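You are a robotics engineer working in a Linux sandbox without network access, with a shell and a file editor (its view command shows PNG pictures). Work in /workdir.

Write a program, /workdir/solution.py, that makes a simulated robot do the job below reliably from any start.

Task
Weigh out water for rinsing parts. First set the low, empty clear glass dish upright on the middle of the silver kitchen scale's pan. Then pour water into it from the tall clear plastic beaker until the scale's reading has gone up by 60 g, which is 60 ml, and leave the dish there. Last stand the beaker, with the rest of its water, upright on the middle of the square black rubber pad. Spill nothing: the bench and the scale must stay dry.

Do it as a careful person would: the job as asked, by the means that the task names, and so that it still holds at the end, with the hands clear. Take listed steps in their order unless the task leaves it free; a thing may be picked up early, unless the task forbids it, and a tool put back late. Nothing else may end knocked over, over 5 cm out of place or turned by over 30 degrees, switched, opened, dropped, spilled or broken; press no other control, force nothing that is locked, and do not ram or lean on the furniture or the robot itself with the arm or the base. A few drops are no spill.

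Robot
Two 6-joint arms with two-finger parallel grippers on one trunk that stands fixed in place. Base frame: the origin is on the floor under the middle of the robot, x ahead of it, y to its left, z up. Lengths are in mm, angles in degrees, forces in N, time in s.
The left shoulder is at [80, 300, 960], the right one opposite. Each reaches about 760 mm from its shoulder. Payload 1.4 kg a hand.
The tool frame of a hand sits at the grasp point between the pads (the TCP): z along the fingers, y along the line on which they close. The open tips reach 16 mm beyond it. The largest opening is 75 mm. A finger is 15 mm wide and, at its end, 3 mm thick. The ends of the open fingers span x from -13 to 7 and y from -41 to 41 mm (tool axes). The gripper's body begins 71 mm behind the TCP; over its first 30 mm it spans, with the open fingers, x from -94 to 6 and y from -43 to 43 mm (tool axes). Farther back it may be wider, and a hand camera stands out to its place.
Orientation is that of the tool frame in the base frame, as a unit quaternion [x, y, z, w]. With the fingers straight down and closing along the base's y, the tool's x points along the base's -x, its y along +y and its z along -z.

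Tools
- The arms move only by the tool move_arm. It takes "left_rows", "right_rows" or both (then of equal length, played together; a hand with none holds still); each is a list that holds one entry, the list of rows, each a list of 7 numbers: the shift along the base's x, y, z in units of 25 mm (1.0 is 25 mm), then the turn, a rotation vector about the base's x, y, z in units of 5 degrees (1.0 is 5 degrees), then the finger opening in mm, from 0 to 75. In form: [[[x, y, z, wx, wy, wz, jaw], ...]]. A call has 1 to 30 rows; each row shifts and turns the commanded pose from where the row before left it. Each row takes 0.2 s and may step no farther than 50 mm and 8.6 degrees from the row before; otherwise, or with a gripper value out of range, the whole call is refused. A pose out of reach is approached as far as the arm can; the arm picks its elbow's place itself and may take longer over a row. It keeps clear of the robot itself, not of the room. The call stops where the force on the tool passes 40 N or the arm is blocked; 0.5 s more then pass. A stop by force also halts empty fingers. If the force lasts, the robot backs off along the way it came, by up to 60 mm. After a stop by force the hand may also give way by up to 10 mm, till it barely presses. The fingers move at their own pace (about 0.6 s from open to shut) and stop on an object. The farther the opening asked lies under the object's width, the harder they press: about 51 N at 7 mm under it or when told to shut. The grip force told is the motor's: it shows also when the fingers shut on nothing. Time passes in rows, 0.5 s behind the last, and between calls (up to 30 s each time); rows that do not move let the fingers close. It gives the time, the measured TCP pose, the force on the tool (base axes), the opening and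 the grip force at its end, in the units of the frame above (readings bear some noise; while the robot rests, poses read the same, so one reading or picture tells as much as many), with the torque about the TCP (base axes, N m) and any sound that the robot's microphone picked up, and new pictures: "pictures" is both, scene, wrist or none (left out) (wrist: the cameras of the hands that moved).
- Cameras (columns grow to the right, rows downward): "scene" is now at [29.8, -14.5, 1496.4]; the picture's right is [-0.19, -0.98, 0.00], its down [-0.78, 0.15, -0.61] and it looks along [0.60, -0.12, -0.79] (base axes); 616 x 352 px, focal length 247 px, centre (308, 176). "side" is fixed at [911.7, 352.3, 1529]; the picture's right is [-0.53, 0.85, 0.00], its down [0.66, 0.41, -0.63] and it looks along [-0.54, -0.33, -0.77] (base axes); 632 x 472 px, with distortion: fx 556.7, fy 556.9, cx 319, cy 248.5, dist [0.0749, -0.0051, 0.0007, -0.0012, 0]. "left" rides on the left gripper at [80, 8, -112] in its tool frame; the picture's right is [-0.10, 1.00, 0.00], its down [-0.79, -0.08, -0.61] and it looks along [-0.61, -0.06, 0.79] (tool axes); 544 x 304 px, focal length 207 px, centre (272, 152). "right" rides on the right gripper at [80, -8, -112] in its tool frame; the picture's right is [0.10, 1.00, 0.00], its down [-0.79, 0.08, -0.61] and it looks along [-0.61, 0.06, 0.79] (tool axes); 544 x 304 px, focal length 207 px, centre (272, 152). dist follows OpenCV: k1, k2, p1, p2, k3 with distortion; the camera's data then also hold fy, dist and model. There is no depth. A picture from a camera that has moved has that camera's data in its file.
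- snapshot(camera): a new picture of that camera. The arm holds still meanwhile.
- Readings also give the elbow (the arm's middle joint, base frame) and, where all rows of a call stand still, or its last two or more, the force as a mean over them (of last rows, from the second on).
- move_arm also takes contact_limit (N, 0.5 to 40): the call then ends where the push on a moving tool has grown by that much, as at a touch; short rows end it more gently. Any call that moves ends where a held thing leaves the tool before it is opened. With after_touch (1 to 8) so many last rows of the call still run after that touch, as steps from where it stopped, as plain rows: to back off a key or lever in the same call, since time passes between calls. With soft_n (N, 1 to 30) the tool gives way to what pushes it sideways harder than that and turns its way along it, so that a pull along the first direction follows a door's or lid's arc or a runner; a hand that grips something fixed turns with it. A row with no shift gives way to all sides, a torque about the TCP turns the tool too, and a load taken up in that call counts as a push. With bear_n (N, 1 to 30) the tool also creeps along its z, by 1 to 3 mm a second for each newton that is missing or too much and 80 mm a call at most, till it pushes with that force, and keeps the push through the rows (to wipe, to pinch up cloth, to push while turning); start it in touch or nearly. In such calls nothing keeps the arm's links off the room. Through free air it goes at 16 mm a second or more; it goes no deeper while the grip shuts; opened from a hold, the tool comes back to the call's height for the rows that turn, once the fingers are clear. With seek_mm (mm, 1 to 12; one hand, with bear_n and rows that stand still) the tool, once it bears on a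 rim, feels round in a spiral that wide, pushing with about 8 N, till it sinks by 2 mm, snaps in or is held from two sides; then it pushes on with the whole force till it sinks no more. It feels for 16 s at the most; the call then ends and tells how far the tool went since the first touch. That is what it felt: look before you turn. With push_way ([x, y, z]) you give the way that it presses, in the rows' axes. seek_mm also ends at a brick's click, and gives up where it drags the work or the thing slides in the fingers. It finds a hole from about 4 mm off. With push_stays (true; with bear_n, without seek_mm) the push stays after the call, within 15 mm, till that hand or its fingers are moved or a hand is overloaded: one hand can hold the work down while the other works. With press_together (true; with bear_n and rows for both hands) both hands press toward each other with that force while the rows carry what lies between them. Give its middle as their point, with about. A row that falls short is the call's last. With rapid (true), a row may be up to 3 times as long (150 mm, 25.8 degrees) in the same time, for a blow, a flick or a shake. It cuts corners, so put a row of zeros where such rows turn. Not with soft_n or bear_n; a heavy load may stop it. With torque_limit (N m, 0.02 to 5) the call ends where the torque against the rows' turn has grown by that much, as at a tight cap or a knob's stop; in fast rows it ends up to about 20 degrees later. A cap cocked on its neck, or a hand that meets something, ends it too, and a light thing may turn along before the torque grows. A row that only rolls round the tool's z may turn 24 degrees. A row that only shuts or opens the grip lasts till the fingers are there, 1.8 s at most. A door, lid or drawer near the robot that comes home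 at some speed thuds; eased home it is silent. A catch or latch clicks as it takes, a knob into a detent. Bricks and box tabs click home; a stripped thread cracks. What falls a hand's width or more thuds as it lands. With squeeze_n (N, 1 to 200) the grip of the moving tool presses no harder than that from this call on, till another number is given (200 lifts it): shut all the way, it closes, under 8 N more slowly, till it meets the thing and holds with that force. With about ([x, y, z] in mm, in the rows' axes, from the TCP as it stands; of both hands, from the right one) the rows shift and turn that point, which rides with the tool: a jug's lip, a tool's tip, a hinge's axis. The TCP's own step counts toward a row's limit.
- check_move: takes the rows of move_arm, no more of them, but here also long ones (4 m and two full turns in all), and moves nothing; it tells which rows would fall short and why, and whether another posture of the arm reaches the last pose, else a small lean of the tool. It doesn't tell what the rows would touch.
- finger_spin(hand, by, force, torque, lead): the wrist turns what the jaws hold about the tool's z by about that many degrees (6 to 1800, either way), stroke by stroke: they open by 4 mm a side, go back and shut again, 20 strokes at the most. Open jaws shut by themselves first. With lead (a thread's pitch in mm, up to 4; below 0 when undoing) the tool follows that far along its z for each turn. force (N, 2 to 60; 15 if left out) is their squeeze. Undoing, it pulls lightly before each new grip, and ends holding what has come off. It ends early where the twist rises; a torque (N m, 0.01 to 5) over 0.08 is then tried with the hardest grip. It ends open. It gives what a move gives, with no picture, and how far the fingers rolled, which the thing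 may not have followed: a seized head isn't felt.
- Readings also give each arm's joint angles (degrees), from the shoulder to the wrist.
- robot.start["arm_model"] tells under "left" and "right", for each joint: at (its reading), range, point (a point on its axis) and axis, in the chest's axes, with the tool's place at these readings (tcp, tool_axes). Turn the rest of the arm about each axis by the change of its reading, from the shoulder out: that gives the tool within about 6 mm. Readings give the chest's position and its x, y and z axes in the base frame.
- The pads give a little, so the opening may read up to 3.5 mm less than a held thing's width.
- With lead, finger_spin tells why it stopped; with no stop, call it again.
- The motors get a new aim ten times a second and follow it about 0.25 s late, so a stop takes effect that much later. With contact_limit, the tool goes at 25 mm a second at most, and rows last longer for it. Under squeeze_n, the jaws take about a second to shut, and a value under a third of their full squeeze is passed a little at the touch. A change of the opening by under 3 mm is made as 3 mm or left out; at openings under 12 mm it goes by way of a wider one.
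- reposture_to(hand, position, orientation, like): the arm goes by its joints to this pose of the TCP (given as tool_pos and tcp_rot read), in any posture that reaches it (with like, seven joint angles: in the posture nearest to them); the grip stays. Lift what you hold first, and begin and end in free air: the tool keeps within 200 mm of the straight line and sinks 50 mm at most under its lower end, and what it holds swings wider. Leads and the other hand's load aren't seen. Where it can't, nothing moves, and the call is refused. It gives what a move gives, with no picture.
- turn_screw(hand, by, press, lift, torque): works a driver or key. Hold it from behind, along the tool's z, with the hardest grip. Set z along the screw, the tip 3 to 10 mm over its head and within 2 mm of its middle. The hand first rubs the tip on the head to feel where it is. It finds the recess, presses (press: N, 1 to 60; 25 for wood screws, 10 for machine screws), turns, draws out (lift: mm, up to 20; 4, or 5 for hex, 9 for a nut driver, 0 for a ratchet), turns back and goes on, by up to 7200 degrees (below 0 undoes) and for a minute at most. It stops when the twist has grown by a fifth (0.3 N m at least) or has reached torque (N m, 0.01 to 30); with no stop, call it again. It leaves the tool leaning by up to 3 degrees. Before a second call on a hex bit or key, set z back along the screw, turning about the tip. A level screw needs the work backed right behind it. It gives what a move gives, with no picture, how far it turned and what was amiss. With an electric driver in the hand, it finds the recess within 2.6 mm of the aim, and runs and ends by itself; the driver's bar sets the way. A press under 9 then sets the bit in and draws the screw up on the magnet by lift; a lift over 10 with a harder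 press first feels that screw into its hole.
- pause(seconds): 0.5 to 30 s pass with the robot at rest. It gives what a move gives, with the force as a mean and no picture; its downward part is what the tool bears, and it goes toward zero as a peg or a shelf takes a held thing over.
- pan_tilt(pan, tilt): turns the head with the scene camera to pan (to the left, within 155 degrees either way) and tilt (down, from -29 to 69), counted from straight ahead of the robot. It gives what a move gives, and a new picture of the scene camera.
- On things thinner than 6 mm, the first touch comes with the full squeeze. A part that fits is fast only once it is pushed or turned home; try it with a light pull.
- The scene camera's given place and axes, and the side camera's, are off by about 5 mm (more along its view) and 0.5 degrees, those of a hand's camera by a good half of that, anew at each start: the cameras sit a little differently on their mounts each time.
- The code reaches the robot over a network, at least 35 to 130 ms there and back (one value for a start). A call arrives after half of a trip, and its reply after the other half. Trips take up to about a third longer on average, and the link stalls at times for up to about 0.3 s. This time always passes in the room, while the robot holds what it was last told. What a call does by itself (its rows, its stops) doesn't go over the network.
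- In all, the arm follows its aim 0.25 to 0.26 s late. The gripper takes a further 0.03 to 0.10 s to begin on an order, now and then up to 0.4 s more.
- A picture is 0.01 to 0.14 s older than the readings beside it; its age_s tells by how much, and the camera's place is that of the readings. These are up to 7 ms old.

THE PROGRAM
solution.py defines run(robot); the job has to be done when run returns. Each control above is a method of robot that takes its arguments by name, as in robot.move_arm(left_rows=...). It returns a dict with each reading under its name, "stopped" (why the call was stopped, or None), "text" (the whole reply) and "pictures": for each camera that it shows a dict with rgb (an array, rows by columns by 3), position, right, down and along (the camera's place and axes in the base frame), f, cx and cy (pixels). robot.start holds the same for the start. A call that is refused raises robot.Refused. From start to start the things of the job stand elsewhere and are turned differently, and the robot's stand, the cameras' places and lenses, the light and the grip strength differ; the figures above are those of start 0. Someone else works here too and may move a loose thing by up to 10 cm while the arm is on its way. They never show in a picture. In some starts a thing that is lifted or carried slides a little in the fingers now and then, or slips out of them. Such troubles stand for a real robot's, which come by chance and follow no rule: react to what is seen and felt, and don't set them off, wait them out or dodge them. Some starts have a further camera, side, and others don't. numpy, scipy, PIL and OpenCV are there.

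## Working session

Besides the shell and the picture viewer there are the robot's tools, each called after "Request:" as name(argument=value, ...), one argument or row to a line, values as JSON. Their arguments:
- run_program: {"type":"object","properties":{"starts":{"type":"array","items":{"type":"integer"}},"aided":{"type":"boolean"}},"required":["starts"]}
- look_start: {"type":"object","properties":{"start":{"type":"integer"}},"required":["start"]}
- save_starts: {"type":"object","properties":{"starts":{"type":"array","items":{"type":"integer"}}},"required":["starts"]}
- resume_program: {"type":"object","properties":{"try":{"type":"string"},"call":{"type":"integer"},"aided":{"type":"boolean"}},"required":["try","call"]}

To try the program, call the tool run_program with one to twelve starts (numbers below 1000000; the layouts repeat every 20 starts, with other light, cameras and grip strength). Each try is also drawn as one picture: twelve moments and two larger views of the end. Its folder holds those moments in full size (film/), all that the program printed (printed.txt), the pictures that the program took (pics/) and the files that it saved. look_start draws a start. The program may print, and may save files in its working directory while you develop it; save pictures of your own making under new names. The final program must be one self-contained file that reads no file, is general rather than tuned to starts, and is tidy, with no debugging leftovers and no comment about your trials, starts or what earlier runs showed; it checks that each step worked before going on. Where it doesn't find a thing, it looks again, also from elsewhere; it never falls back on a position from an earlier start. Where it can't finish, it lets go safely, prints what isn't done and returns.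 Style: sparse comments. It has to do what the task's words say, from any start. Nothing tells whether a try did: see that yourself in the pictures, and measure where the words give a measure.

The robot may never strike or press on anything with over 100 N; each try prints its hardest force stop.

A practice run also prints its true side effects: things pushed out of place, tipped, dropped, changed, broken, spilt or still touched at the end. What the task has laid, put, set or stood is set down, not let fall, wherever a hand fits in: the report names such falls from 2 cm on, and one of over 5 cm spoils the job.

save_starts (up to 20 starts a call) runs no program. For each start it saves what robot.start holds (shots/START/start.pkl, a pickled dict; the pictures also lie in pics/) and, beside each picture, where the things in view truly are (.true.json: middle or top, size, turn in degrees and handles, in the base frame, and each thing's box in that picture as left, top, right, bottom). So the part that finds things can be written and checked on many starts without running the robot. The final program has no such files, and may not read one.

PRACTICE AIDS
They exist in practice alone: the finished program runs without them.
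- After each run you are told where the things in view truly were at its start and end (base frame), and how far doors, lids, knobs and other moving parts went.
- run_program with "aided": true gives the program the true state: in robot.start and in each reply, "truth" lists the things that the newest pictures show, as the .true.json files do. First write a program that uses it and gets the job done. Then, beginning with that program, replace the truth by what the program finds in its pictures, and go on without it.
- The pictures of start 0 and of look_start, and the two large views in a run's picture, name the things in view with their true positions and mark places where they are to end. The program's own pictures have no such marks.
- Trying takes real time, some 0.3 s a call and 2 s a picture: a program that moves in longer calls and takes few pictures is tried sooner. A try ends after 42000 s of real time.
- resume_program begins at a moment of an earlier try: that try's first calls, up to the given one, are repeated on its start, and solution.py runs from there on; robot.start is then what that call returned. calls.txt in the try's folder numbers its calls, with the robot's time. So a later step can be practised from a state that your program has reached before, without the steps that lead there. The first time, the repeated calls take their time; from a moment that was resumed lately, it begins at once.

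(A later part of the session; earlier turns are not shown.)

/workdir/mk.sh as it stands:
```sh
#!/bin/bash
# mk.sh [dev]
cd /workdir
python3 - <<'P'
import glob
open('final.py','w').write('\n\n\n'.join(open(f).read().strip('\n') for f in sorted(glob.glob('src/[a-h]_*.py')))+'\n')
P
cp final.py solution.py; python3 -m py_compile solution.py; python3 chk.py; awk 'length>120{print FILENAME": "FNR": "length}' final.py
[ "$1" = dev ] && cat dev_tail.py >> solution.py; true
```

```bash
cd /workdir && ls runs | tail -12 && python sm.py runs/023_* 2>&1 | tail -40
```

```text
022_start124
022_start131
023_start133
023_start139
023_start140
023_start141
023_start142
023_start143
023_start144
023_start145
023_start146
023_start147
== 023_start133 | take dish r 14.0; OFF BY dish [0.5 1.5 0. ]; take beaker r 13.4; SLIDE beaker@69 51>95; HELDERR@72 [ 3.5  1.  43.9]; TROUBLE 73 the right arm stopped: the held thing left the tool; take beaker r 13.4; SLIDE beaker@105 54>81; HELDERR@109 [-3.2 -0.6  6.4]; HELDERR@112 [-5.1  0.7  6.4]; take beaker l 14.0; OFF BY beaker [-0. 3.6 0. ]; OFF BY dish [2.2 0.4 0. ]; OFF BY beaker [0.5 3.7 0. ]; UNDONE [] | pulses 0 0 6 35 50 58 62 62 | min {'sure': 0.63, 'spot': 0.41, 'held': 0.21}
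== 023_start139 | take dish l 14.0; OFF BY dish [ 5.5 -1. 0. ]; take beaker l 14.0; SLIDE beaker@70 49>88; aside [ 464.8 -175. 756.7 -49.9]; take beaker l 14.0; SLIDE beaker@103 52>92; aside [411. -3.1 756.2 -40.4]; TROUBLE 104 the left arm stopped: the held thing left the tool; take beaker l 13.4; SLIDE beaker@137 54>92; aside [411.4 90.6 758.2 -29.1]; take beaker l 13.4; HELDERR@230 [-10.4   0.9   2.7]; HELDERR@274 [ 1.3  2.4 -6.2]; OFF BY beaker [ 1.5 -3.4 0. ]; OFF BY dish [ 3.5 -1.4 0. ]; OFF BY beaker [ 2.5 -2.9 0. ]; UNDONE [] | pulses 0 0 0 23 51 54 59 59 | min {'sure': 0.51, 'spot': 0.4, 'held': 0.25}
== 023_start140 | take dish l 13.6; OFF BY dish [-1. 1.5 0. ]; take beaker l 14.0; OFF BY beaker [-2. 2.5 0. ]; OFF BY dish [0. 0.5 0. ]; OFF BY beaker [-2. 4. 0.]; UNDONE [] | pulses 0 0 4 36 49 57 61 61 | min {'sure': 0.73, 'spot': 0.43, 'held': 0.41}
== 023_start141 | take dish l 14.0; take dish l 13.8; take dish l 11.8; OFF BY dish [ 5. -2. 0.]; take beaker l 13.8; OFF BY beaker [-1. 3.5 0. ]; OFF BY dish [ 7. -4.5 0. ]; OFF BY beaker [2. 5. 0.]; UNDONE [] | pulses 0 0 7 36 51 57 61 61 | min {'sure': 0.66, 'spot': 0.38, 'held': 0.37}
== 023_start142 | take dish r 13.3; OFF BY dish [-0.5 1.5 0. ]; take beaker r 14.0; take beaker l 13.6; OFF BY beaker [-3.1 1.6 0. ]; OFF BY dish [0. 0.5 0. ]; OFF BY beaker [-1.1 1.2 0. ]; UNDONE [] | pulses 0 0 6 36 50 58 62 62 | min {'sure': 0.66, 'spot': 0.47, 'held': 0.41}
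== 023_start143 | take dish l 13.4; OFF BY dish [ 2. -1.5 0. ]; take beaker l 14.0; OFF BY beaker [1. 1.6 0. ]; OFF BY dish [ 0. -1.5 0. ]; OFF BY beaker [2. 1.6 0. ]; UNDONE [] | pulses 0 0 6 35 50 58 62 62 | min {'sure': 0.73, 'spot': 0.48, 'held': 0.43}
== 023_start144 | take dish l 13.8; ERR dish spot@26 [ 11.6 -16.2   0. ]; take dish r 12.3; take dish l 13.8; TROUBLE 45 the left arm stopped: the held thing left the tool; take dish r 14.0; OFF BY dish [2.5 4.5 0. ]; take beaker l 13.8; OFF BY beaker [ 2. -0.9 0. ]; OFF BY dish [2. 2. 0.]; OFF BY beaker [ 3. -1.3 0. ]; UNDONE [] | pulses 0 0 5 33 51 56 60 60 | min {'sure': 0.69, 'spot': 0.45, 'held': 0.36}
== 023_start145 | take dish l 13.4; TROUBLE 34 the left arm stopped: the held thing left the tool; take dish l 13.7; take dish r 7.5; OFF BY dish [ 3. -2. 0.]; take beaker l 14.0; OFF BY beaker [5.4 1. 0. ]; OFF BY dish [ 2.5 -2.5 0. ]; OFF BY beaker [6. 1. 0.]; UNDONE [] | pulses 0 0 6 35 47 57 61 61 | min {'sure': 0.68, 'spot': 0.47, 'held': 0.33}
== 023_start146 | take dish l 13.6; OFF BY dish [-2. 1. 0.]; take beaker l 14.0; OFF BY beaker [-3.5 0.1 0. ]; OFF BY dish [-0.5 0.5 0. ]; OFF BY beaker [-1.5 -0.8 0. ]; UNDONE [] | pulses 0 0 6 36 49 59 59 | min {'sure': 0.73, 'spot': 0.5, 'held': 0.42}
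== 023_start147 | take dish l 13.6; OFF BY dish [3.5 0. 0. ]; take beaker l 14.0; HELDERR@82 [-10.1  -0.7   0.4]; HELDERR@138 [-10.6  -0.3   5. ]; HELDERR@150 [-10.4  -0.1   4.5]; HELDERR@162 [-11.   -0.6   5.8]; OFF BY beaker [ 4.5 -0.9 0. ]; OFF BY dish [3. 1.5 0. ]; OFF BY beaker [ 4.5 -0.4 0. ]; UNDONE [] | pulses 0 0 0 25 50 53 58 61 61 | min {'sure': 0.74, 'spot': 0.44, 'held': 0.27}
```

```bash
cd /workdir && sed -n 1,460p final.py
```

```text
"""Weigh 60 g of water from the beaker into the glass dish on the kitchen scale."""
import contextlib
import itertools
from collections import namedtuple

import cv2
import numpy as np
from scipy.spatial.transform import Rotation

BENCH = 760.0
PAN_TOP = BENCH + 18.0
PAN_MIDDLE = np.array([18.0, 0.0])
WANTED_G = 60
OPEN = 75.0

Y, Z = np.eye(3)[1:]
Pose = namedtuple("Pose", "p R")
Edge = namedtuple("Edge", "points tangents channel sign owner")
Vessel = namedtuple("Vessel", "name radius height weight opening grip_range squeeze")
DISH = Vessel("dish", 46.0, 60.0, 1.3, 36.0, (1.5, 16.0), 25)
BEAKER = Vessel("beaker", 31.0, 95.0, 1.3, OPEN, (52.0, 68.0), 30)


class Trouble(Exception):
    """Something went wrong that a fresh look at the bench may mend."""


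class GiveUp(Exception):
    """The job can't be finished."""


def turn(rotvec):
    return Rotation.from_rotvec(np.asarray(rotvec, float), degrees=True).as_matrix()


def turn_between(start, end):
    return Rotation.from_matrix(end @ start.T).as_rotvec(degrees=True)


def heading(degrees):
    return np.array([np.cos(np.radians(degrees)), np.sin(np.radians(degrees)), 0.0])


def azimuth(vector):
    return float(np.degrees(np.arctan2(vector[1], vector[0])))


def tool_turn(yaw, pitch, roll=0.0):
    """Fingers toward the heading yaw, raised by pitch from straight down."""
    return turn(Z * yaw) @ turn(-Y * pitch) @ np.diag([-1.0, 1.0, -1.0]) @ turn(Z * roll)


def shifted(pose, shift):
    return Pose(pose.p + shift, pose.R)


def between(start, end, step=40.0, swing=7.0):
    rotvec = turn_between(start.R, end.R)
    count = int(np.ceil(max(np.linalg.norm(end.p - start.p) / step, np.linalg.norm(rotvec) / swing, 1e-6)))
    return [Pose(start.p + (end.p - start.p) * k / count, turn(rotvec * k / count) @ start.R)
            for k in range(1, count + 1)]


def along(poses, step=40.0, swing=7.0):
    return [p for a, b in zip(poses, poses[1:]) for p in between(a, b, step, swing)]


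def circle(radius, height, count=36):
    """Points of a level circle, and its tangents there."""
    angles = np.arange(count) * 2 * np.pi / count
    points = np.stack([np.cos(angles), np.sin(angles), 0 * angles], -1)
    return radius * points + height * Z, np.cross(Z, points)


def jacobian(function, x, delta=0.01):
    base = function(x)
    return base, np.stack([(function(x + delta * e) - base) / delta for e in np.eye(len(x))], -1)


class Chain:
    """The six joints of one arm."""
    USED = [0, 1, 3, 4, 5, 6]

    def __init__(self, start, side):
        model = start["arm_model"][side]
        chest = np.array(start["chest position"], float)
        self.home = np.array(model["at"])[self.USED]
        self.low, self.high = np.array(model["range"])[self.USED].T
        self.points = np.array(model["point"])[self.USED] + chest
        axes = np.array(model["axis"])[self.USED]
        self.axes = axes / np.linalg.norm(axes, axis=1, keepdims=True)
        self.tool = Pose(np.array(model["tcp"]) + chest,
                         Rotation.from_matrix(np.array(model["tool_axes"]).T).as_matrix())

    def links(self, q):
        R, t, points, axes = np.eye(3), np.zeros(3), [], []
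        for point, axis, spin in zip(self.points, self.axes, turn(self.axes * (q - self.home)[:, None])):
            points.append(R @ point + t)
            axes.append(R @ axis)
            R, t = R @ spin, t + R @ (point - spin @ point)
        return Pose(R @ self.tool.p + t, R @ self.tool.R), np.array(points), np.array(axes)

    def forward(self, q):
        return self.links(q)[0]

    def inverse(self, pose, seed=None):
        wrist = pose.p + pose.R @ (self.tool.R.T @ (self.points[5] - self.tool.p))
        if np.linalg.norm(wrist - self.points[0]) > 640:
            return None
        if seed is None:
            seed = np.array([self.axes[0, 2] * azimuth(wrist - self.points[0]), 45, 75, 30, 90, 0])
        q = np.array(seed, float)
        for _ in range(25):
            now, points, axes = self.links(q)
            error = np.r_[pose.p - now.p, 200 * np.radians(turn_between(now.R, pose.R))]
            if np.linalg.norm(error) < 0.1:
                return q
            J = np.vstack([np.cross(axes, now.p - points).T, 200 * axes.T])
            step = np.degrees(np.linalg.solve(J.T @ J + 20 * np.eye(6), J.T @ error))
            q = q + step * min(1.0, 25 / np.abs(step).max())
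            q[2] = max(q[2], 16.0)
        return None


def sample(image, pixels):
    flat = pixels.reshape(-1, 2).astype(np.float32)
    rows = np.vstack([flat, np.zeros((1024 - len(flat) % 1024, 2), np.float32)])
    values = cv2.remap(image, rows.reshape(-1, 1024, 2), None, cv2.INTER_LINEAR)
    return values.reshape(-1, *image.shape[2:])[:len(flat)].reshape(pixels.shape[:-1] + image.shape[2:])


class View:
    """A picture, its camera's pose and the part of it that the hands leave free."""

    def __init__(self, picture, distant=False):
        self.distant, self.edge_noise = distant, 2.5 if distant else 1.5
        self.rgb = picture["rgb"].astype(np.float32)
        axes = np.array([picture["right"], picture["down"], picture["along"]]).T
        self.camera = Pose(np.array(picture["position"], float), Rotation.from_matrix(axes).as_matrix())
        self.focal = picture["f"]
        self.centre = np.array([picture["cx"], picture["cy"]]) - 0.5
        self.planes = cv2.split(self.rgb + 15)
        self.free = np.pad(np.ones(np.subtract(self.rgb.shape[:2], 8), np.float32), 4)

    def project(self, points, camera=None):
        camera = camera or self.camera
        local = (points - camera.p) @ camera.R
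        return self.centre + self.focal * local[..., :2] / np.maximum(local[..., 2:], 1e-3)

    def hide(self, points, margin=4, camera=None):
        outline = cv2.convexHull(self.project(points, camera).clip(-5000, 5000).astype(np.int32))
        cv2.fillConvexPoly(self.free, outline, 0)
        cv2.polylines(self.free, [outline], True, 0, 2 * margin)


def edge_normals(place, edge):
    pixels = place(edge, edge.points)
    tangent = place(edge, edge.points + edge.tangents) - pixels
    normal = tangent[..., ::-1] * [-1, 1]
    return pixels, normal / (np.linalg.norm(normal, axis=-1, keepdims=True) + 1e-9)


def match_edge(view, place, edge, reach):
    """Looks across each point of a model edge for the picture's edge."""
    pixels, normal = edge_normals(place, edge)
    offsets = np.arange(-reach - 1, reach + 1.01, 0.5)
    line = pixels[:, None] + normal[:, None] * offsets[:, None]
    side = normal[:, None, ::-1] * [-1, 1]
    profile = sum(sample(view.planes[edge.channel], line + k * side) for k in (-1, 0, 1)) + 1
    inner, outer, offsets = profile[:, :-4], profile[:, 4:], offsets[2:-2]
    steps = edge.sign * (inner - outer) / profile.mean(1, keepdims=True)
    best = np.argmax(steps * np.exp(-0.5 * (offsets / reach) ** 2), 1).clip(1, len(offsets) - 2)
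    before, peak, after = (steps[np.arange(len(best)), best + k] for k in (-1, 0, 1))
    fraction = np.clip(0.5 * (before - after) / np.minimum(before - 2 * peak + after, -1e-6), -1, 1)
    found = pixels + normal * (offsets[best] + 0.5 * fraction)[:, None]
    seen = sample(view.free, pixels) > 0.99
    good = seen & (peak > 0.1)
    return edge.points[good], found[good], normal[good], seen.sum()


def fit_edges(view, placer, edges, x, covariance, reaches):
    """Finds the x (prior: zero, covariance) for which placer(x) lays the edges on those of the picture."""
    prior = np.linalg.inv(covariance)
    for reach in reaches:
        matches = [match_edge(view, placer(x), edge, reach) for edge in edges]

        def misfit(v):
            place = placer(v)
            return np.concatenate([((place(edge, points) - found) * normal).sum(1)
                                   for edge, (points, found, normal, _) in zip(edges, matches)])

        for _ in range(3):
            error, J = jacobian(misfit, x)
            weight = 1 / (1 + (error / (0.3 * reach)) ** 2) / view.edge_noise ** 2
            information = J.T @ (J * weight[:, None]) + prior
            x = x - np.linalg.solve(information, J.T @ (weight * error) + prior @ x)
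    return x, np.linalg.inv(information), int((np.abs(error) < 1).sum()), sum(m[3] for m in matches)


def rough_turn(view, flats):
    """The turn of the camera that brings the outlines nearest to where the picture has them."""
    tilts = np.arange(-9, 9.1, 0.75)
    turns = np.array(list(itertools.product(tilts, tilts, np.arange(-6, 6.1, 1.5))))
    score = np.zeros(len(turns))
    for flat in flats:
        local = (flat.to_world(flat.edge.points[::2]) - view.camera.p) @ view.camera.R
        ahead = local[:, 2] > 30
        normal = 3 * edge_normals(lambda _, p: view.project(flat.to_world(p)), flat.edge)[1][::2][ahead]
        local = local[ahead] @ turn(turns)
        pixels = view.centre + view.focal * local[..., :2] / np.maximum(local[..., 2:], 1)
        image = cv2.GaussianBlur(np.log(view.planes[flat.edge.channel]), (0, 0), 1.5)
        step = flat.edge.sign * (sample(image, pixels - normal) - sample(image, pixels + normal))
        score += (np.tanh(step / 0.4) * sample(view.free, pixels)).sum(1)
    return view.camera.R @ turns[score.argmax()]


class Survey:
    """One joint estimate of the arms' and cameras' errors and of the flat things' places."""
    PLAY = np.array([1.2, 1.2, 1.2, 0.2, 0.2, 0.2])

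    def __init__(self):
        self.x, self.doubt, self.flats = np.zeros(0), np.zeros((0, 0)), []

    def add(self, spread):
        part = slice(len(self.x), len(self.x) + len(spread))
        self.x, self.doubt = np.pad(self.x, (0, len(spread))), np.pad(self.doubt, (0, len(spread)))
        self.reset(part, 0.0, spread)
        return part

    def reset(self, part, value, spread):
        self.doubt[part], self.doubt[:, part] = 0, 0
        self.x[part], self.doubt[part, part] = value, np.diag(np.square(spread))

    def update(self, view, camera_for):
        """Fits the flat things' outlines in a view; camera_for(x) is the pose of its camera."""
        flats = [flat for flat in self.flats if flat.found]
        n = len(self.x)

        def camera(v):
            mounted = camera_for(self.x + v[:n])
            return Pose(mounted.p + v[n:n + 3], turn(v[n + 3:]) @ mounted.R)

        def placer(v):
            pose, x = camera(v), self.x + v[:n]
            return lambda edge, points: view.project(edge.owner.to_world(points, x), pose)

        covariance = np.diag(np.r_[np.zeros(n), self.PLAY ** 2])
        covariance[:n, :n] = self.doubt
        v = np.zeros(n + 6)
        view.camera = camera(v)
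        _, J = jacobian(lambda u: turn_between(view.camera.R, camera(u).R), v)
        if np.diag(J @ covariance @ J.T).max() > 1.0:
            v[n + 3:] = rough_turn(view, flats)
        v, doubt, good, seen = fit_edges(view, placer, [flat.edge for flat in flats], v, covariance,
                                         (3, 2, 2) if view.distant else (8, 6, 4, 3, 2, 2))
        if good >= max(25, 0.5 * seen) and v @ np.linalg.solve(covariance, v) < 60:
            view.camera = camera(v)
            self.x, self.doubt = self.x + v[:n], doubt[:n, :n]


CELL = 4.0
GRID_X, GRID_Y = np.arange(280, 960, CELL), np.arange(-760, 560, CELL)


def bench_grid(height):
    return np.stack(np.meshgrid(GRID_X, GRID_Y, [height], indexing="ij"), -1)[:, :, 0]


def grid_value(image, points):
    return sample(image, (points[..., 1::-1] - [GRID_Y[0], GRID_X[0]]) / CELL)


def looks_grey(rgb):
    return (rgb.min(-1) > 0.72 * rgb.max(-1)) & (rgb[..., 0] > 70)


def looks_black(rgb):
    return (rgb.max(-1) < 65) & (rgb[..., 1] < 1.25 * rgb[..., 0]) & (rgb[..., 0] < 1.2 * rgb[..., 2])


def looks_salmon(rgb):
    return (rgb[..., 0] > 1.15 * rgb[..., 1]) & (rgb[..., 0] > 130)


class Flat:
    """A flat, rectangular thing on the bench. Its part of the survey: x, y, yaw and stretch."""

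    def __init__(self, survey, size, corner, top, likeness, bright, oblong=0.3):
        self.survey, self.size, self.top, self.likeness = survey, np.array(size, float), top, likeness
        self.spread = [10.0, 10.0, 4.0, oblong]
        self.part, self.found = survey.add(self.spread), False
        survey.flats.append(self)
        points, tangents = [], []
        for k in range(4):
            depth, width = np.roll(self.size / 2, k)
            run = np.linspace(-1, 1, int(width / 4)) * (width - corner)
            points.append(np.outer(run, heading(90 * k + 90)) + depth * heading(90 * k))
            tangents.append(np.tile(heading(90 * k + 90), (len(run), 1)))
        self.edge = Edge(np.vstack(points), np.vstack(tangents), *((0, 1) if bright else (1, -1)), self)

    @property
    def yaw(self):
        return self.survey.x[self.part][2]

    def to_world(self, local=(0.0, 0.0), x=None):
        x, y, yaw, stretch = (self.survey.x if x is None else x)[self.part]
        local = np.asarray(local)[..., :2] * (1 + np.array([stretch, -stretch]) / self.size)
        return local @ np.array([heading(yaw), heading(yaw + 90)]) + [x, y, self.top]

    def to_local(self, points):
        return (points - self.to_world()) @ np.array([heading(self.yaw), heading(self.yaw + 90)]).T

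    def nearest(self, points):
        return self.to_world(self.to_local(points).clip(-self.size / 2, self.size / 2))

    def gap(self, points):
        return (np.abs(self.to_local(points)) - self.size / 2).max(-1)

    def search(self, view):
        """Slides the rectangle over a top view of how much each spot looks like this thing, and notes the best fit."""
        image = self.likeness(sample(view.rgb, view.project(bench_grid(self.top))) + 10).astype(np.float32)
        cells = np.stack(np.meshgrid(*[np.arange(-45, 46) * CELL] * 2, indexing="ij"), -1)
        best, place = 0.55, None
        for yaw in range(-45, 45, 5):
            beyond = (np.abs(cells @ turn(Z * yaw)[:2, :2]) - self.size / 2).max(-1)
            inside, around = beyond < 0, (beyond > 0) & (beyond < 16)
            kernel = inside / inside.sum() - around / around.sum()
            score = cv2.filter2D(image, -1, kernel, borderType=cv2.BORDER_CONSTANT)
            if score.max() > best:
                row, column = np.unravel_index(score.argmax(), score.shape)
                best, place = score.max(), np.array([GRID_X[row], GRID_Y[column], yaw, 0.0])
        if place is not None:
            self.survey.reset(self.part, place, self.spread)
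            self.found = True
        return place is not None

    def confirm(self, view, share):
        """Makes sure that a view has so large a share of the outline where it should be."""
        points, _, _, seen = match_edge(view, lambda _, p: view.project(self.to_world(p)), self.edge, 8)
        if seen >= 25 and len(points) < share * seen:
            raise Trouble("the scale or the pad has moved")


def finger_edges():
    outer = np.array([(6.5, 38.9, 15.8), (6.5, 44.1, -12.9), (6.5, 60.6, -52.0)])
    lines = [(outer[0], outer[1]), (outer[1], outer[2]), (np.array([-40.5, 37.5, -33.5]), np.array([-4.5, 37.5, 17.9]))]
    edges = []
    for side, (a, b) in itertools.product((1, -1), lines):
        a, b = a * [1, side, 1], b * [1, side, 1]
        tangent = side * (a - b) / np.linalg.norm(a - b)
        edges.append(Edge(a + np.linspace(0.1, 0.9, 14)[:, None] * (b - a), np.tile(tangent, (14, 1)), 1, -1, None))
    return edges


def hand_hulls(opening):
    """Convex parts of the hand, in its tool frame."""
    w = opening / 2
    finger = np.array([(7, w, 16), (-8, w, 16), (7, w + 2, 16), (7, w + 23, -52), (7, w + 23, -78), (7, w, -78),
                       (-62, w, -65), (-62, w + 20, -65)])
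    body = np.array([(x, y, z) for x in (7, -94) for y in (-43, 43) for z in (-71, -110)] +
                    [(7, y, -62) for y in (-43, 43)], float)
    return [finger, finger * [1, -1, 1], body]


class Arm:
    """One arm. Its poses are true ones: the readings, corrected by what its camera has shown."""
    # Joint offsets, shift of the base, shift and turn of the camera on its mount.
    ERROR_SPREAD = [1.2, 2.0, 2.5, 3.0, 2.0, 1.5, 3, 3, 3, 2.5, 2.5, 2.5, 0.3, 0.3, 0.3]
    # Friction makes each joint trail its command by about this many degrees.
    TRAIL = np.array([0.22, 0.6, 0.5, 0.42, 0.25, 0.22])
    # Degrees by which each joint gives under a newton millimetre.
    GIVE = np.array([1, 1, 1, 6, 6, 6]) * 1e-3

    def __init__(self, robot, side, survey):
        self.robot, self.side, self.survey = robot, side, survey
        self.outward = 1 if side == "left" else -1
        self.chain = Chain(robot.start, side)
        self.part = survey.add(self.ERROR_SPREAD)
        self.note(robot.start)
        self.jaw, self.weight, self.weight_at = OPEN, 0.0, np.zeros(3)
        self.forget_aim()
        camera = View(robot.start["pictures"][side]).camera
        self.mount = Pose(self.aim.R.T @ (camera.p - self.aim.p), self.aim.R.T @ camera.R)

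    def note(self, reply):
        self.q = np.array(reply[self.side + "_joint angles"])[Chain.USED]
        self.opening = reply[self.side + "_gripper_width"]

    def forget_aim(self):
        self.aim, self.q_goal, self.q_sent = self.chain.forward(self.q), self.q, self.q
        self.lead, self.trim = np.zeros(6), np.zeros(6)

    @property
    def errors(self):
        return self.survey.x[self.part]

    @property
    def pose(self):
        return self.pose_at(self.q)

    @property
    def goal(self):
        return self.pose_at(self.q_goal)

    def pose_at(self, q, errors=None):
        errors = self.errors if errors is None else errors
        return shifted(self.chain.forward(q + errors[:6]), errors[6:9])

    def mount_with(self, errors):
        return Pose(self.mount.p + errors[9:12], turn(errors[12:15]) @ self.mount.R)

    def camera_with(self, errors):
        pose, mount = self.pose_at(self.q, errors), self.mount_with(errors)
        return Pose(pose.p + pose.R @ mount.p, pose.R @ mount.R)

    def bearing(self, point):
        return azimuth(point[:2] - self.chain.points[0, :2])

    def distance(self, points):
        return np.linalg.norm((points - self.chain.points[0])[..., :2], axis=-1)

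    def joints_for(self, pose, seed=None):
        q = self.chain.inverse(shifted(pose, -self.errors[6:9]), seed)
        return None if q is None else q - self.errors[:6]

    def slack(self, q):
        """Degrees left to the nearest joint stop or to a straight elbow."""
        if q is None:
            return -1.0
        return min((q - self.chain.low).min(), (self.chain.high - q).min(), (min(q[2], q[2] + self.errors[2]) - 22) / 2)

    def least_slack(self, poses):
        q, least = None, np.inf
        for pose in poses:
            q = self.joints_for(pose, q)
            least = min(least, self.slack(q))
            if least < 0:
                break
        return least

    def reaches(self, poses):
        return self.least_slack(poses) > 4

    def snapshot(self):
        return View(self.robot.snapshot(camera=self.side)["pictures"][self.side])

    def look(self):
        """A view of the hand's camera, which also improves the survey."""
        view = self.snapshot()
        for hull in hand_hulls(self.opening):
            view.hide(hull, camera=self.mount_with(self.errors))
        self.survey.update(view, lambda x: self.camera_with(x[self.part]))
        return view

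    def calibrate_mount(self):
        """Finds how the camera sits on the hand from the open fingers' outline."""
        view, survey = self.snapshot(), self.survey

        def placer(v):
            mount = self.mount_with((survey.x + v)[self.part])
```

```bash
cd /workdir && sed -n 460,935p final.py
```

```text
            mount = self.mount_with((survey.x + v)[self.part])
            return lambda _, points: view.project(points, mount)

        v, doubt, good, seen = fit_edges(view, placer, finger_edges(), 0 * survey.x, survey.doubt, (10, 6, 4, 3, 2))
        if good > 0.6 * seen:
            survey.x, survey.doubt = survey.x + v, doubt

    def sag(self, q):
        pose, points, axes = self.chain.links(q)
        return -self.weight * self.GIVE * np.cross(axes, pose.p + pose.R @ self.weight_at - points)[:, 2]

    def bear(self, weight):
        """Takes a weight up, or hands it over to what the held thing stands on."""
        self.weight = weight
        self.play([self.q_goal] * 2)

    def play(self, joints, **options):
        """Runs through joint targets, a row each, and leads each joint by what it would trail."""
        rows = []
        for self.q_goal in joints:
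            q = self.q_goal + self.trim - self.sag(self.q_goal)
            self.lead, self.q_sent = np.clip(self.lead + 4 * (q - self.q_sent), -self.TRAIL, self.TRAIL), q
            for aim in between(self.aim, self.chain.forward(q + self.lead), 48, 8.2):
                rows.append(np.r_[(aim.p - self.aim.p) / 25, turn_between(self.aim.R, aim.R) / 5, self.jaw].tolist())
                self.aim = aim
        for first in range(0, len(rows), 30):
            reply = self.robot.move_arm(**{self.side + "_rows": [rows[first:first + 30]]}, pictures="none", **options)
            self.note(reply)
            if reply["stopped"] or f"{self.side} hand out of reach" in reply["text"]:
                self.halt(reply)

    def halt(self, reply):
        """Makes the measured pose the commanded one again, which a stop does by itself."""
        if not reply["stopped"]:
            position, rotation, like = (reply[f"{self.side}_{key}"] for key in ("tool_pos", "tcp_rot", "joint angles"))
            with contextlib.suppress(self.robot.Refused):
                self.robot.reposture_to(hand=self.side, position=position, orientation=rotation, like=like)
        self.forget_aim()
        raise Trouble(f"the {self.side} arm stopped: {reply['stopped'] or 'out of reach'}")

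    def joints_along(self, poses, seed=None):
        joints = [seed]
        for pose in poses:
            joints.append(self.joints_for(pose, joints[-1]))
            if joints[-1] is None:
                raise Trouble(f"the {self.side} arm can't reach that far")
        return joints[1:]

    def follow(self, poses):
        self.play(self.joints_along(poses, self.q_goal))

    def move(self, *poses, step=30.0):
        """Straight lines through the poses."""
        self.follow(along([self.goal, *poses], step, 6))

    def swing_to(self, pose):
        """By the joints, for free air."""
        start, end = self.q_goal, self.joints_along([pose])[0]
        count = max(len(between(self.goal, pose, 35, 6)), int(np.abs(end - start).max() / 8))
        self.trim = np.zeros(6)
        self.play(np.linspace(start, end, count + 1)[1:])

    def settle(self, within=1.5, tries=4):
        for _ in range(tries):
            pose, goal = self.pose, self.goal
            if max(np.linalg.norm(pose.p - goal.p), 2 * np.linalg.norm(turn_between(pose.R, goal.R))) < within:
                break
            self.trim = np.clip(self.trim + self.q_goal - self.q, -2.5, 2.5)
            self.play([self.q_goal])

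    def set_jaw(self, opening, rows=3, **options):
        self.jaw = float(opening)
        self.play([self.q_goal] * rows, **options)


# The display's digits and its "g", at one character to the millimetre.
FONT = """
|           |           |           |           |           |           |
|   .:++:.  |    .:::   |   .:+++.  |   .:++:.  |      .::. | .::++++::.|
|  .+#####: |  .:+##+.  |  :+#####: | .:+#####: |     .+##: | .+#+++##+.|
| .:#:..+#+.| .:+###+.  | .+#:..+##.| :++:..+##.|    .:###: | .++:    . |
| .++.  .##.| .:::+#:.  | .++.  .+#:| .+:.  .##.|    :+###: | .++.      |
| :#+.  .+#:|    .+#:.  |       .+#:|       .+#.|   .+::+#: | :++:      |
| :#+.  .+#:|    .+#+.  |      .:#+.|     ..:+:.|  .:+..+#: | :###+++:. |
| :#:   .+#:|    .+#:.  |     .:++: |   .:+#+:. |  :+: .+#: | :###+###+.|
| :#+   .+#:|    .+#:.  |    .:#+:. |    .+##+. | .+:   +#: | .::.. :##:|
| :#+   .+#:|    .+#:.  |   .+#+:   |      .:##.|.:+:  .+#: |       .+#+|
|.:#+.  .+#:|    .+#:.  |  .+++.    |       .+#:|:+##+++###+|        +#+|
| .##.  .++.|    .+#:   | .:#:.     |.:+:   .+#:|.:++++####+| .:.   .+#+|
| .+#+..+#:.|  ...+#+.. |.:##+......|.:##:..:##:|      .+#: |.:##: .:#+.|
|  .#####+. | :+#######:| :########:| .+######:.|      .+#: |..+###+##: |
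|   .:++:.  | .:+++:+++:| .:::::::::|  .:+++::. |      .:+. |  .:+++:.. |
|           |           |           |           |           |           |
|           |           |           |           |           |
|   ..:+:.  |.:++++++++:|  ..:+++.  |   .:+::.  |  .:+++.:+:|
|  .:+####: |.:########+| .:+#+###+.| .:+####+. | .+#+:++##+|
|  :++..+#+.|  .....+##:| :++:  :##:| .++:..+#+.| :#+.  :##:|
| .++:   ...|       :++.| :#+.  .+#:| :#+.  .##.|.+#:   .+#:|
| :++.      |      .++: | :##.  .+#:| :#:   .+#:|.+#:    +#:|
| :#+.::+:  |     .+#:. |  :#+..:+:.| :#+   .+#:|.+#:    :#:|
| :##++###+.|     :#+.  |  .+####+. | :##:  :##:|.+#:   .+#:|
| :##:..:##:|    .+#:   | .:++::##: | .+##+++##:| +#+.  .+#:|
| :#+.  .+#:|    :##.   | :++.  .##:|  .:++::##:| :##+::+##:|
|.:#+.  .+#:|   .+#+.   |.+#:    +#+|       .+#.|  :##+::+#:|
| :#+.  .+#:|   .+#:    |.+#:   .+#+|....   .++.|    ..  +#:|
| .+#+. :++.|   :##:    |.:##.  .+#:|.:##:..+#:.| ...   .+#:|
|  .+####+:.|  .:##.    | .+##+++#+.| .+#####+. | :##:..:#+.|
|   .:++:.. |   .::.    |  .:+++::. |  .:++::.  |  :###+++. |
|           |           |           |           |   .....   |
"""
DISPLAY = np.array([-86.0, 0.0])


def font_glyphs():
    lines = [line.split("|")[1:-1] for line in FONT.strip().splitlines()]
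    pictures = [*zip(*lines[:16]), *zip(*lines[16:])]
    return [cv2.resize(np.float32([[" .:+#".index(c) for c in row] for row in picture]), None, fx=2, fy=2)
            for picture in pictures]


def read_text(view, scale, size):
    """How well text of this size fits the display, and its number, or None where that is not plain to read."""
    up, right = size * np.array(np.meshgrid(np.arange(22, -22, -0.5), np.arange(-42, 42, 0.5), indexing="ij"))
    grey = sample(view.rgb.mean(-1), view.project(scale.to_world(DISPLAY + np.stack([up, -right], -1)) + 1.5 * Z))
    ink = cv2.GaussianBlur(1 - grey / (1 + cv2.morphologyEx(grey, cv2.MORPH_CLOSE, np.ones((15, 15)))), (0, 0), 0.8)
    fits = np.array([cv2.dilate(cv2.matchTemplate(ink, glyph, cv2.TM_CCOEFF_NORMED), np.ones((3, 3)))
                     for glyph in font_glyphs()])
    # Each digit's fit, moved to where the "g" stands for the last, second last and third last digit.
    offsets = (34, 57, 79)
    slots = np.array([np.roll(fits[:10], (7, offset), (1, 2)) for offset in offsets])
    totals = fits[10] + np.cumsum(slots.max(1) - 0.65, 0)
    last, row, column = np.unravel_index(totals.argmax(), totals.shape)
    scores = slots[last::-1, :, row, column]
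    ranked = np.sort(scores)
    if min(fits[10, row, column], ranked[:, -1].min()) < 0.75 or (ranked[:, -1] - ranked[:, -2]).min() < 0.02:
        return totals.max(), None
    middle = np.roll(ink[row + 10:row + 14], offsets[last] - column, 1)
    minus = middle[:, -10:-3].mean() > 0.4 * middle[:, :22].max()
    return totals.max(), int("-" * bool(minus) + "".join(map(str, scores.argmax(1))))


def read_display(view, scale):
    """The grams that the scale shows in a view. Short numbers are shown larger."""
    return max((read_text(view, scale, size) for size in (1.0, 1.09)), key=lambda text: text[0])[1]


def looks_wooden(rgb):
    red, green, blue = np.moveaxis(rgb, -1, 0)
    return (red > 0.95 * green) & (green > 1.15 * blue) & (green - blue > red - green)


def edge_field(view, blur):
    """For each pixel the direction of its edge, as a doubled angle, scaled by how plain the edge is."""
    image = cv2.GaussianBlur(np.log(view.rgb + 25), (0, 0), blur)
    dx, dy = cv2.Sobel(image, -1, 1, 0), cv2.Sobel(image, -1, 0, 1)
    tensor = np.stack([dy * dy - dx * dx, -2 * dx * dy, dx * dx + dy * dy], -1).sum(2)
    tensor = cv2.GaussianBlur(tensor, (0, 0), blur)
    field = tensor[..., :2] / (tensor[..., 2:] + 4 * np.median(tensor[..., 2]))
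    return np.dstack([field, looks_wooden(view.rgb), np.ones_like(view.free)]) * view.free[..., None]


def outline(vessel, eyes):
    """Points and tangents of the rim, the foot's front and the two sides, as seen from each of the eyes."""
    radius = vessel.radius - 1.4
    graze = np.arccos(np.minimum(radius / np.linalg.norm(eyes[:, :2], axis=1), 1))[:, None]
    rim = np.tile((np.arange(32) + 0.5) * np.pi / 16, (len(eyes), 1))
    angles = np.hstack([rim, graze * np.linspace(-0.85, 0.85, 16), graze * np.repeat([1, -1], 10)])
    angles += np.arctan2(eyes[:, 1:2], eyes[:, :1])
    heights = np.r_[np.full(32, vessel.height), np.full(16, 3), np.tile(np.linspace(0.1, 0.92, 10) * vessel.height, 2)]
    cos, sin, upright = np.cos(angles), np.sin(angles), np.arange(68) >= 48
    points = np.stack([radius * cos, radius * sin, heights + 0 * cos], -1)
    return points, np.where(upright[:, None], Z, np.stack([-sin, cos, 0 * cos], -1))


def outline_match(view, field, vessel, bases, R):
    """For each base: how well the picture's edges follow the vessel's outline, and the share of it in view."""
    bases, to_world = bases[:, None], np.swapaxes(R, -1, -2)
    points, tangents = outline(vessel, ((view.camera.p - bases) @ R)[:, 0])
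    points = bases + points @ to_world
    pixels = view.project(points)
    du, dv = np.moveaxis(view.project(points + tangents @ to_world) - pixels, -1, 0)
    a, b, _, seen = np.moveaxis(sample(field, pixels), -1, 0)
    follows = (a * (du * du - dv * dv) + 2 * b * du * dv) / (du * du + dv * dv + 1e-9)
    # A jar with a wooden lid has much the same outline.
    lid = sample(field, view.project(bases + circle(20, vessel.height, 6)[0] @ to_world))[..., 2]
    return follows.mean(1) - 0.35 * lid.mean(1), seen.mean(1)


def lattice(xs, ys, zs=(0.0,)):
    return np.stack(np.meshgrid(xs, ys, zs), -1).reshape(-1, 3)


def around(reach, step):
    return np.arange(-reach, reach + step / 2, step)


def match_scores(views, vessel, bases, R, blur=0.7):
    """How plainly the views show the vessel at each base: about 0.6 where it is, under 0.4 elsewhere."""
    follows, seen = np.sum([outline_match(view, edge_field(view, blur), vessel, bases, R) for view in views], 0)
    return follows / np.maximum(seen, 0.7 * len(views) ** 0.75)


def find_standing(view, vessel, expected, resting, reach, least):
    """The foot of a vessel near where it is expected, or None. Farther off it has to be plainer."""
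    base, height_errors = expected, around(6, 1.5)
    coarse = np.vstack([lattice(*[around(reach, 2)] * 2), lattice(*[around(14, 2)] * 2, height_errors)])
    for shifts in (coarse, lattice(*[around(2, 0.5)] * 2, height_errors)):
        bases, leans = resting(vessel, base + shifts)
        needed = np.where(np.linalg.norm(bases - expected, axis=1) < 15, least, 0.47) + 0.002 * shifts[:, 2] ** 2
        margins = match_scores([view], vessel, bases + shifts * Z, leans) - needed
        base = bases[margins.argmax()]
    return base if margins.max() > 0 else None


def find_held(view, vessel, hand, planned, last):
    """The hold as the hand's own camera shows it. The last one stands where the view is not plain."""
    R = hand.R @ planned.R.T
    slides = lattice(around(12, 2), around(4, 1), np.arange(-7, vessel.height + 10 - planned.p[2]))
    holds = planned.p + slides
    scores = match_scores([view], vessel, hand.p - holds @ R.T, R)
    scores -= slides[:, :2] ** 2 @ [0.0005, 0.002]
    scores -= np.interp(holds[:, 2] - last.p[2], [-12, -4, 4, 8], [0.08, 0, 0, 0.02])
    return Pose(holds[scores.argmax()], planned.R) if scores.max() > 0.25 else last


SAFE_Z = BENCH + 165.0
LIFT = 36.0
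Plan = namedtuple("Plan", "merit arm hold yaw")


def hand_points(opening):
    cube = np.array([87.0, 0, -121]) + np.array(list(itertools.product((-12, 12), (-21, 21), (-12, 12))))
    stalk = np.array([(87.0, 0, -121), (-10.0, 0, -135)])
    return np.vstack([np.linspace(a, b, 4) for hull in [*hand_hulls(opening), cube, stalk]
                      for a, b in itertools.combinations(hull, 2)])


def holds_for(vessel):
    """Poses of the hand in the vessel's frame: the dish is taken by its wall, the beaker from the side."""
    if vessel is DISH:
        return [Pose(np.array([0, side * (DISH.radius - 2.5), DISH.height - 8]), tool_turn(0, pitch))
                for pitch in (50, 56, 42, 61, 33, 22) for side in (1, -1)]
    return [Pose(53.0 * Z, tool_turn(0, 62)), Pose(63.0 * Z, tool_turn(0, 66))]


def hand_for(hold, base, yaw):
    spin = turn(Z * yaw)
    return Pose(base + spin @ hold.p, spin @ hold.R)


def above(pose):
    """A pose at a safe height, drawn back along the hand's heading."""
    rise = max(SAFE_Z - pose.p[2], 0)
    return shifted(pose, rise * (Z - 0.3 * heading(azimuth(pose.R[:, 2]))))


def look_pose(arm, target, height=SAFE_Z):
    """The steepest view of a point that the arm reaches, with the point clear of the fingers."""
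    yaw = arm.bearing(target)
    for pitch in range(15, 65, 5):
        R = tool_turn(yaw, pitch)
        camera = R @ arm.mount.p
        back = (height + camera[2] - target[2]) * np.tan(np.radians(pitch + 17))
        pose = Pose(np.r_[(target - back * heading(yaw) - camera)[:2], height], R)
        if arm.reaches([pose]):
            return pose
    raise Trouble("a thing stands out of the arm's reach")


def looks_green(rgb):
    return (rgb[..., 1] > 1.15 * rgb[..., 0]) & (rgb[..., 1] > 0.92 * rgb[..., 2])


class Bench:
    """What stands where, and how much room that leaves."""

    def __init__(self, survey):
        self.scale = Flat(survey, (220, 170), 20, PAN_TOP - 1, looks_grey, True)
        self.pad = Flat(survey, (153, 153), 4, BENCH + 1, looks_black, False, 3)
        self.mat = Flat(survey, (160, 250), 10, BENCH + 2, looks_salmon, True)
        self.at, self.front, self.clutter_gap = {}, None, None

    @property
    def pan(self):
        return self.scale.to_world(PAN_MIDDLE) + Z

    def place_for(self, vessel):
        return self.pan if vessel is DISH else self.pad.to_world()

    def resting(self, vessel, points):
        """Poses of a vessel with its foot at these points: upright, or leaning on the scale's edge."""
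        outward = (points - self.scale.nearest(points)) * [1, 1, 0]
        gap = np.linalg.norm(outward, axis=-1, keepdims=True)
        on_scale = gap < 1
        sine = (PAN_TOP - BENCH) / (vessel.radius + gap) * (~on_scale & (gap < vessel.radius - 5))
        height = np.where(on_scale, PAN_TOP, BENCH + (self.pad.gap(points) < 0)[..., None] + vessel.radius * sine)
        lean = np.degrees(np.arcsin(sine)) * np.cross(Z, outward) / np.maximum(gap, 1)
        return Pose(points * [1, 1, 0] + height * Z, turn(lean))

    def way_in(self, vessel, hold, base, yaw):
        """From a pose that has the vessel in view to the one that grips it."""
        lean = self.resting(vessel, base).R
        steps = [(55, 48), (0, 38), (0, 0)] if vessel is DISH else [(72, 16), (56, 0), (0, 0)]
        hands = [hand_for(hold, up * Z - back * heading(yaw), yaw) for back, up in steps]
        return [Pose(base + lean @ hand.p, lean @ hand.R) for hand in hands]

    def map_clutter(self, view):
        """Whatever is neither bare bench nor a known thing counts as an obstacle."""
        for vessel, base in self.at.items():
            view.hide(base + np.vstack([circle(vessel.radius + 4, z)[0] for z in (0, vessel.height)]), 2)
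        grid = bench_grid(BENCH)
        pixels = view.project(grid)
        green = looks_green(sample(view.rgb, pixels) + 5)
        self.front = GRID_X[np.argmax(green.mean(1) > 0.3)]
        clutter = ~green & (sample(view.free, pixels) > 0.5) & (grid[..., 0] > self.front + 20)
        for flat in (self.scale, self.pad, self.mat):
            if flat.found:
                clutter &= flat.gap(grid) > 10 + flat.top - BENCH
        clutter = cv2.morphologyEx(clutter.astype(np.uint8), cv2.MORPH_OPEN, np.ones((4, 4)))
        # What stands up from the bench is nearer than it seems.
        clutter |= grid_value(clutter, grid + 0.06 * (grid - view.camera.p))
        self.clutter_gap = CELL * cv2.distanceTransform(1 - clutter, cv2.DIST_L2, 3)

    def room(self, points, moved):
        """The least gap, in mm, between the points and all things but the vessel that is moved."""
        gaps = [points[:, 2] - BENCH, np.maximum(self.scale.gap(points), points[:, 2] - PAN_TOP - 2)]
        for vessel, base in self.at.items():
            if vessel is not moved:
                gaps.append(np.maximum(np.linalg.norm((points - base)[:, :2], axis=1) - vessel.radius,
                                       points[:, 2] - base[2] - vessel.height))
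        # The clutter map is rough, so it only ever weighs against a way and rules none out.
        gaps.append(np.maximum(8.5 + grid_value(self.clutter_gap, points) / 4, points[:, 2] - BENCH - 100))
        return min(gap.min() for gap in gaps)

    def merit(self, arm, vessel, poses, points):
        room = min(self.room(pose.p + points @ pose.R.T, vessel) for pose in poses)
        return min(room, 14, 2 * arm.least_slack(poses)) if room > 3 else room

    def best_yaw(self, arm, vessel, hold, base):
        points, best = hand_points(vessel.opening), (0, None)
        for swerve in (0, 8, -8, 18, -18, 30, -30, 45, -45):
            yaw = arm.bearing(base) + swerve
            poses = self.way_in(vessel, hold, base, yaw)
            merit = self.merit(arm, vessel, [above(poses[0]), *poses], points) - abs(swerve) / 50
            best = max(best, (merit, yaw), key=lambda option: option[0])
            if best[0] > 13:
                break
        return best

    def way(self, arm, vessel, hold, start, end):
        """Merit and stops (x, y, z, yaw) of a low carry. The beaker goes round the scale's front and its button."""
        y_start, y_end = self.scale.to_local(np.array([start[:3], end[:3]]))[:, 1]
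        corners = [self.scale.to_world((-152, y)) for y, line in ((-126, -60), (60, 60))
                   if vessel is BEAKER and (line - y_start) * (y_end - line) > 0]
        corners = [np.r_[corner, arm.bearing(corner)] for corner in (corners if y_start < y_end else corners[::-1])]
        body = np.vstack([circle(vessel.radius, z)[0] for z in (0, vessel.height)])
        points, options = np.vstack([hand_points(vessel.opening), (body - hold.p) @ hold.R]), []
        for lift in (LIFT, 75, 115):
            stops = np.array([start, *corners, end])
            stops[:, 2] = BENCH + lift
            poses = [hand_for(hold, stop[:3], stop[3]) for stop in stops]
            options.append((self.merit(arm, vessel, [poses[0], *along(poses, 25)], points), stops))
            if options[-1][0] > 5:
                break
        return max(options, key=lambda option: option[0])

    def onward(self, arm, vessel, hold, start, end):
        """Merit and stops for carrying a vessel from start (x, y, z, yaw) and setting it down at end."""
        merit, yaw = self.best_yaw(arm, vessel, hold, end)
        if merit <= 3:
            return merit, None
        way_merit, stops = self.way(arm, vessel, hold, start, np.r_[end, yaw])
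        return min(merit, way_merit), stops

    def plan(self, arm, vessel, start, end=None):
        """The best way for an arm to take a vessel at start and, if an end is given, to set it down there."""
        best = None
        for hold in holds_for(vessel):
            merit, yaw = self.best_yaw(arm, vessel, hold, start)
            if end is not None and merit > 7:
                merit = min(merit, self.onward(arm, vessel, hold, np.r_[start, yaw], end)[0])
            if merit > (best.merit if best else 7):
                best = Plan(merit, arm, hold, yaw)
                if merit > 13:
                    break
        return best

    def free_spots(self, vessel):
        """Level places to set a vessel down on for a while."""
        spots = bench_grid(BENCH)[::5, ::5].reshape(-1, 3)
        edge = vessel.radius + 8
        free = (self.clutter_gap[::5, ::5].ravel() > edge + 12) & (spots[:, 0] > self.front + edge + 10)
        for flat in (self.scale, self.pad, self.mat):
            if flat.found:
                free &= flat.gap(spots) > edge
        spots = np.vstack([spots[free], self.pad.to_world()])
        other = BEAKER if vessel is DISH else DISH
        spots = spots[np.linalg.norm(spots - self.at[other], axis=1) > edge + other.radius + 20]
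        return [*spots, self.at[vessel]] if self.scale.gap(self.at[vessel]) > edge else list(spots)


# With the grip this far up the beaker, it has slid too far to pour with.
LOOSE_HOLD = 86.0
# A dip gives this share of the water that stands over the lip, less what the brim holds back.
DIP_SHARE, BRIM_ML = 0.68, 6.0
STEEPEST, MOST_ML = 88.0, 185.0
WATCH_WAY = np.array([-40.0, -40.0, 70.0])


def kept_at(tilt):
    """Millilitres that the beaker can hold at a tilt."""
    radius, across = BEAKER.radius - 1.5, np.linspace(-1, 1, 101)
    depth = np.clip(BEAKER.height - 2 - radius * (1 - across) * np.tan(np.radians(tilt)), 0, None)
    return np.pi * radius ** 2 * np.average(depth, weights=np.sqrt(1 - across ** 2)) / 1000


def tilt_keeping(volume):
    tilts = np.arange(STEEPEST, -0.1, -0.5)
    return float(np.interp(volume, [kept_at(tilt) for tilt in tilts], tilts))


def pour_pose(hold, dish, yaw, tilt):
    """The lip lies over the dish, and the beaker's wall clears the rim. It tips forward and to the right."""
    way = yaw - 60
    inside = np.interp(tilt, [0, 30, 50], [-20, 15, 32])
    over = np.interp(tilt, [0, 30, 50, 60, 70, 80], [54, 56, 48, 38, 30, 23])
    lip = dish + (inside - DISH.radius) * heading(way) + (DISH.height + over) * Z
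    upright = hand_for(hold, -BEAKER.radius * heading(way) - BEAKER.height * Z, yaw)
    tip = turn(tilt * heading(way + 90))
    return Pose(lip + tip @ upright.p, tip @ upright.R)


def watch_poses(arm, display):
    """Views of the display from the right, with the hand rolled away from the pouring one."""
    poses = []
    for side, rise, distance, swerve, pitch, roll in ((-105, 46, 185, 22, 76, -102), (-98, 42, 190, 28, 80, -98),
                                                      (-126, 34, 190, -15, 79, -90)):
        camera = display + distance * (np.cos(np.radians(rise)) * heading(side) + np.sin(np.radians(rise)) * Z)
        R = tool_turn(arm.bearing(display) + swerve, pitch, roll)
        poses.append(Pose(camera - R @ arm.mount.p, R))
    return [pose for pose in poses if arm.reaches([pose])]


class Job:
    def __init__(self, robot):
        self.robot, self.survey = robot, Survey()
        self.left, self.right = Arm(robot, "left", self.survey), Arm(robot, "right", self.survey)
        self.head = self.survey.add([5, 5, 6, 0.5, 0.5, 0.5])
        self.bench = Bench(self.survey)
        self.at, self.plain_enough = self.bench.at, {DISH: 0.35, BEAKER: 0.35}
        self.working, self.carried, self.planned, self.hold = None, None, None, None
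        self.begun, self.empty_reading, self.poured, self.volume = False, 0, 0, MOST_ML

    # Moving and looking

    def travel(self, arm, pose):
        if arm.goal.p[2] < SAFE_Z - 10:
            arm.move(above(arm.goal), step=20)
        arm.swing_to(pose)

    def park(self, arm):
        self.travel(arm, Pose(np.array([400.0, 410 * arm.outward, 1010]), tool_turn(18 * arm.outward, 60)))

    def use(self, arm):
        if self.working not in (None, arm):
            self.park(self.working)
        self.working = arm

    def look(self, arm):
        """A new view. Where it corrects the scale's place, the vessels' places go along."""
        before = self.bench.pan
        view = arm.look()
        for base in self.at.values():
            base += self.bench.pan - before
        return view
```

```bash
cd /workdir && ./mk.sh && cmp final.py solution.py && grep -n -i "truth\|open(\|pickle\|debug" solution.py; cp solution.py v/solution_u1.py; md5sum solution.py
```

```text
undefined set() attrs set()
unused [] []
f18ac88b53ed30ab22c6fff17304c63c  solution.py
```

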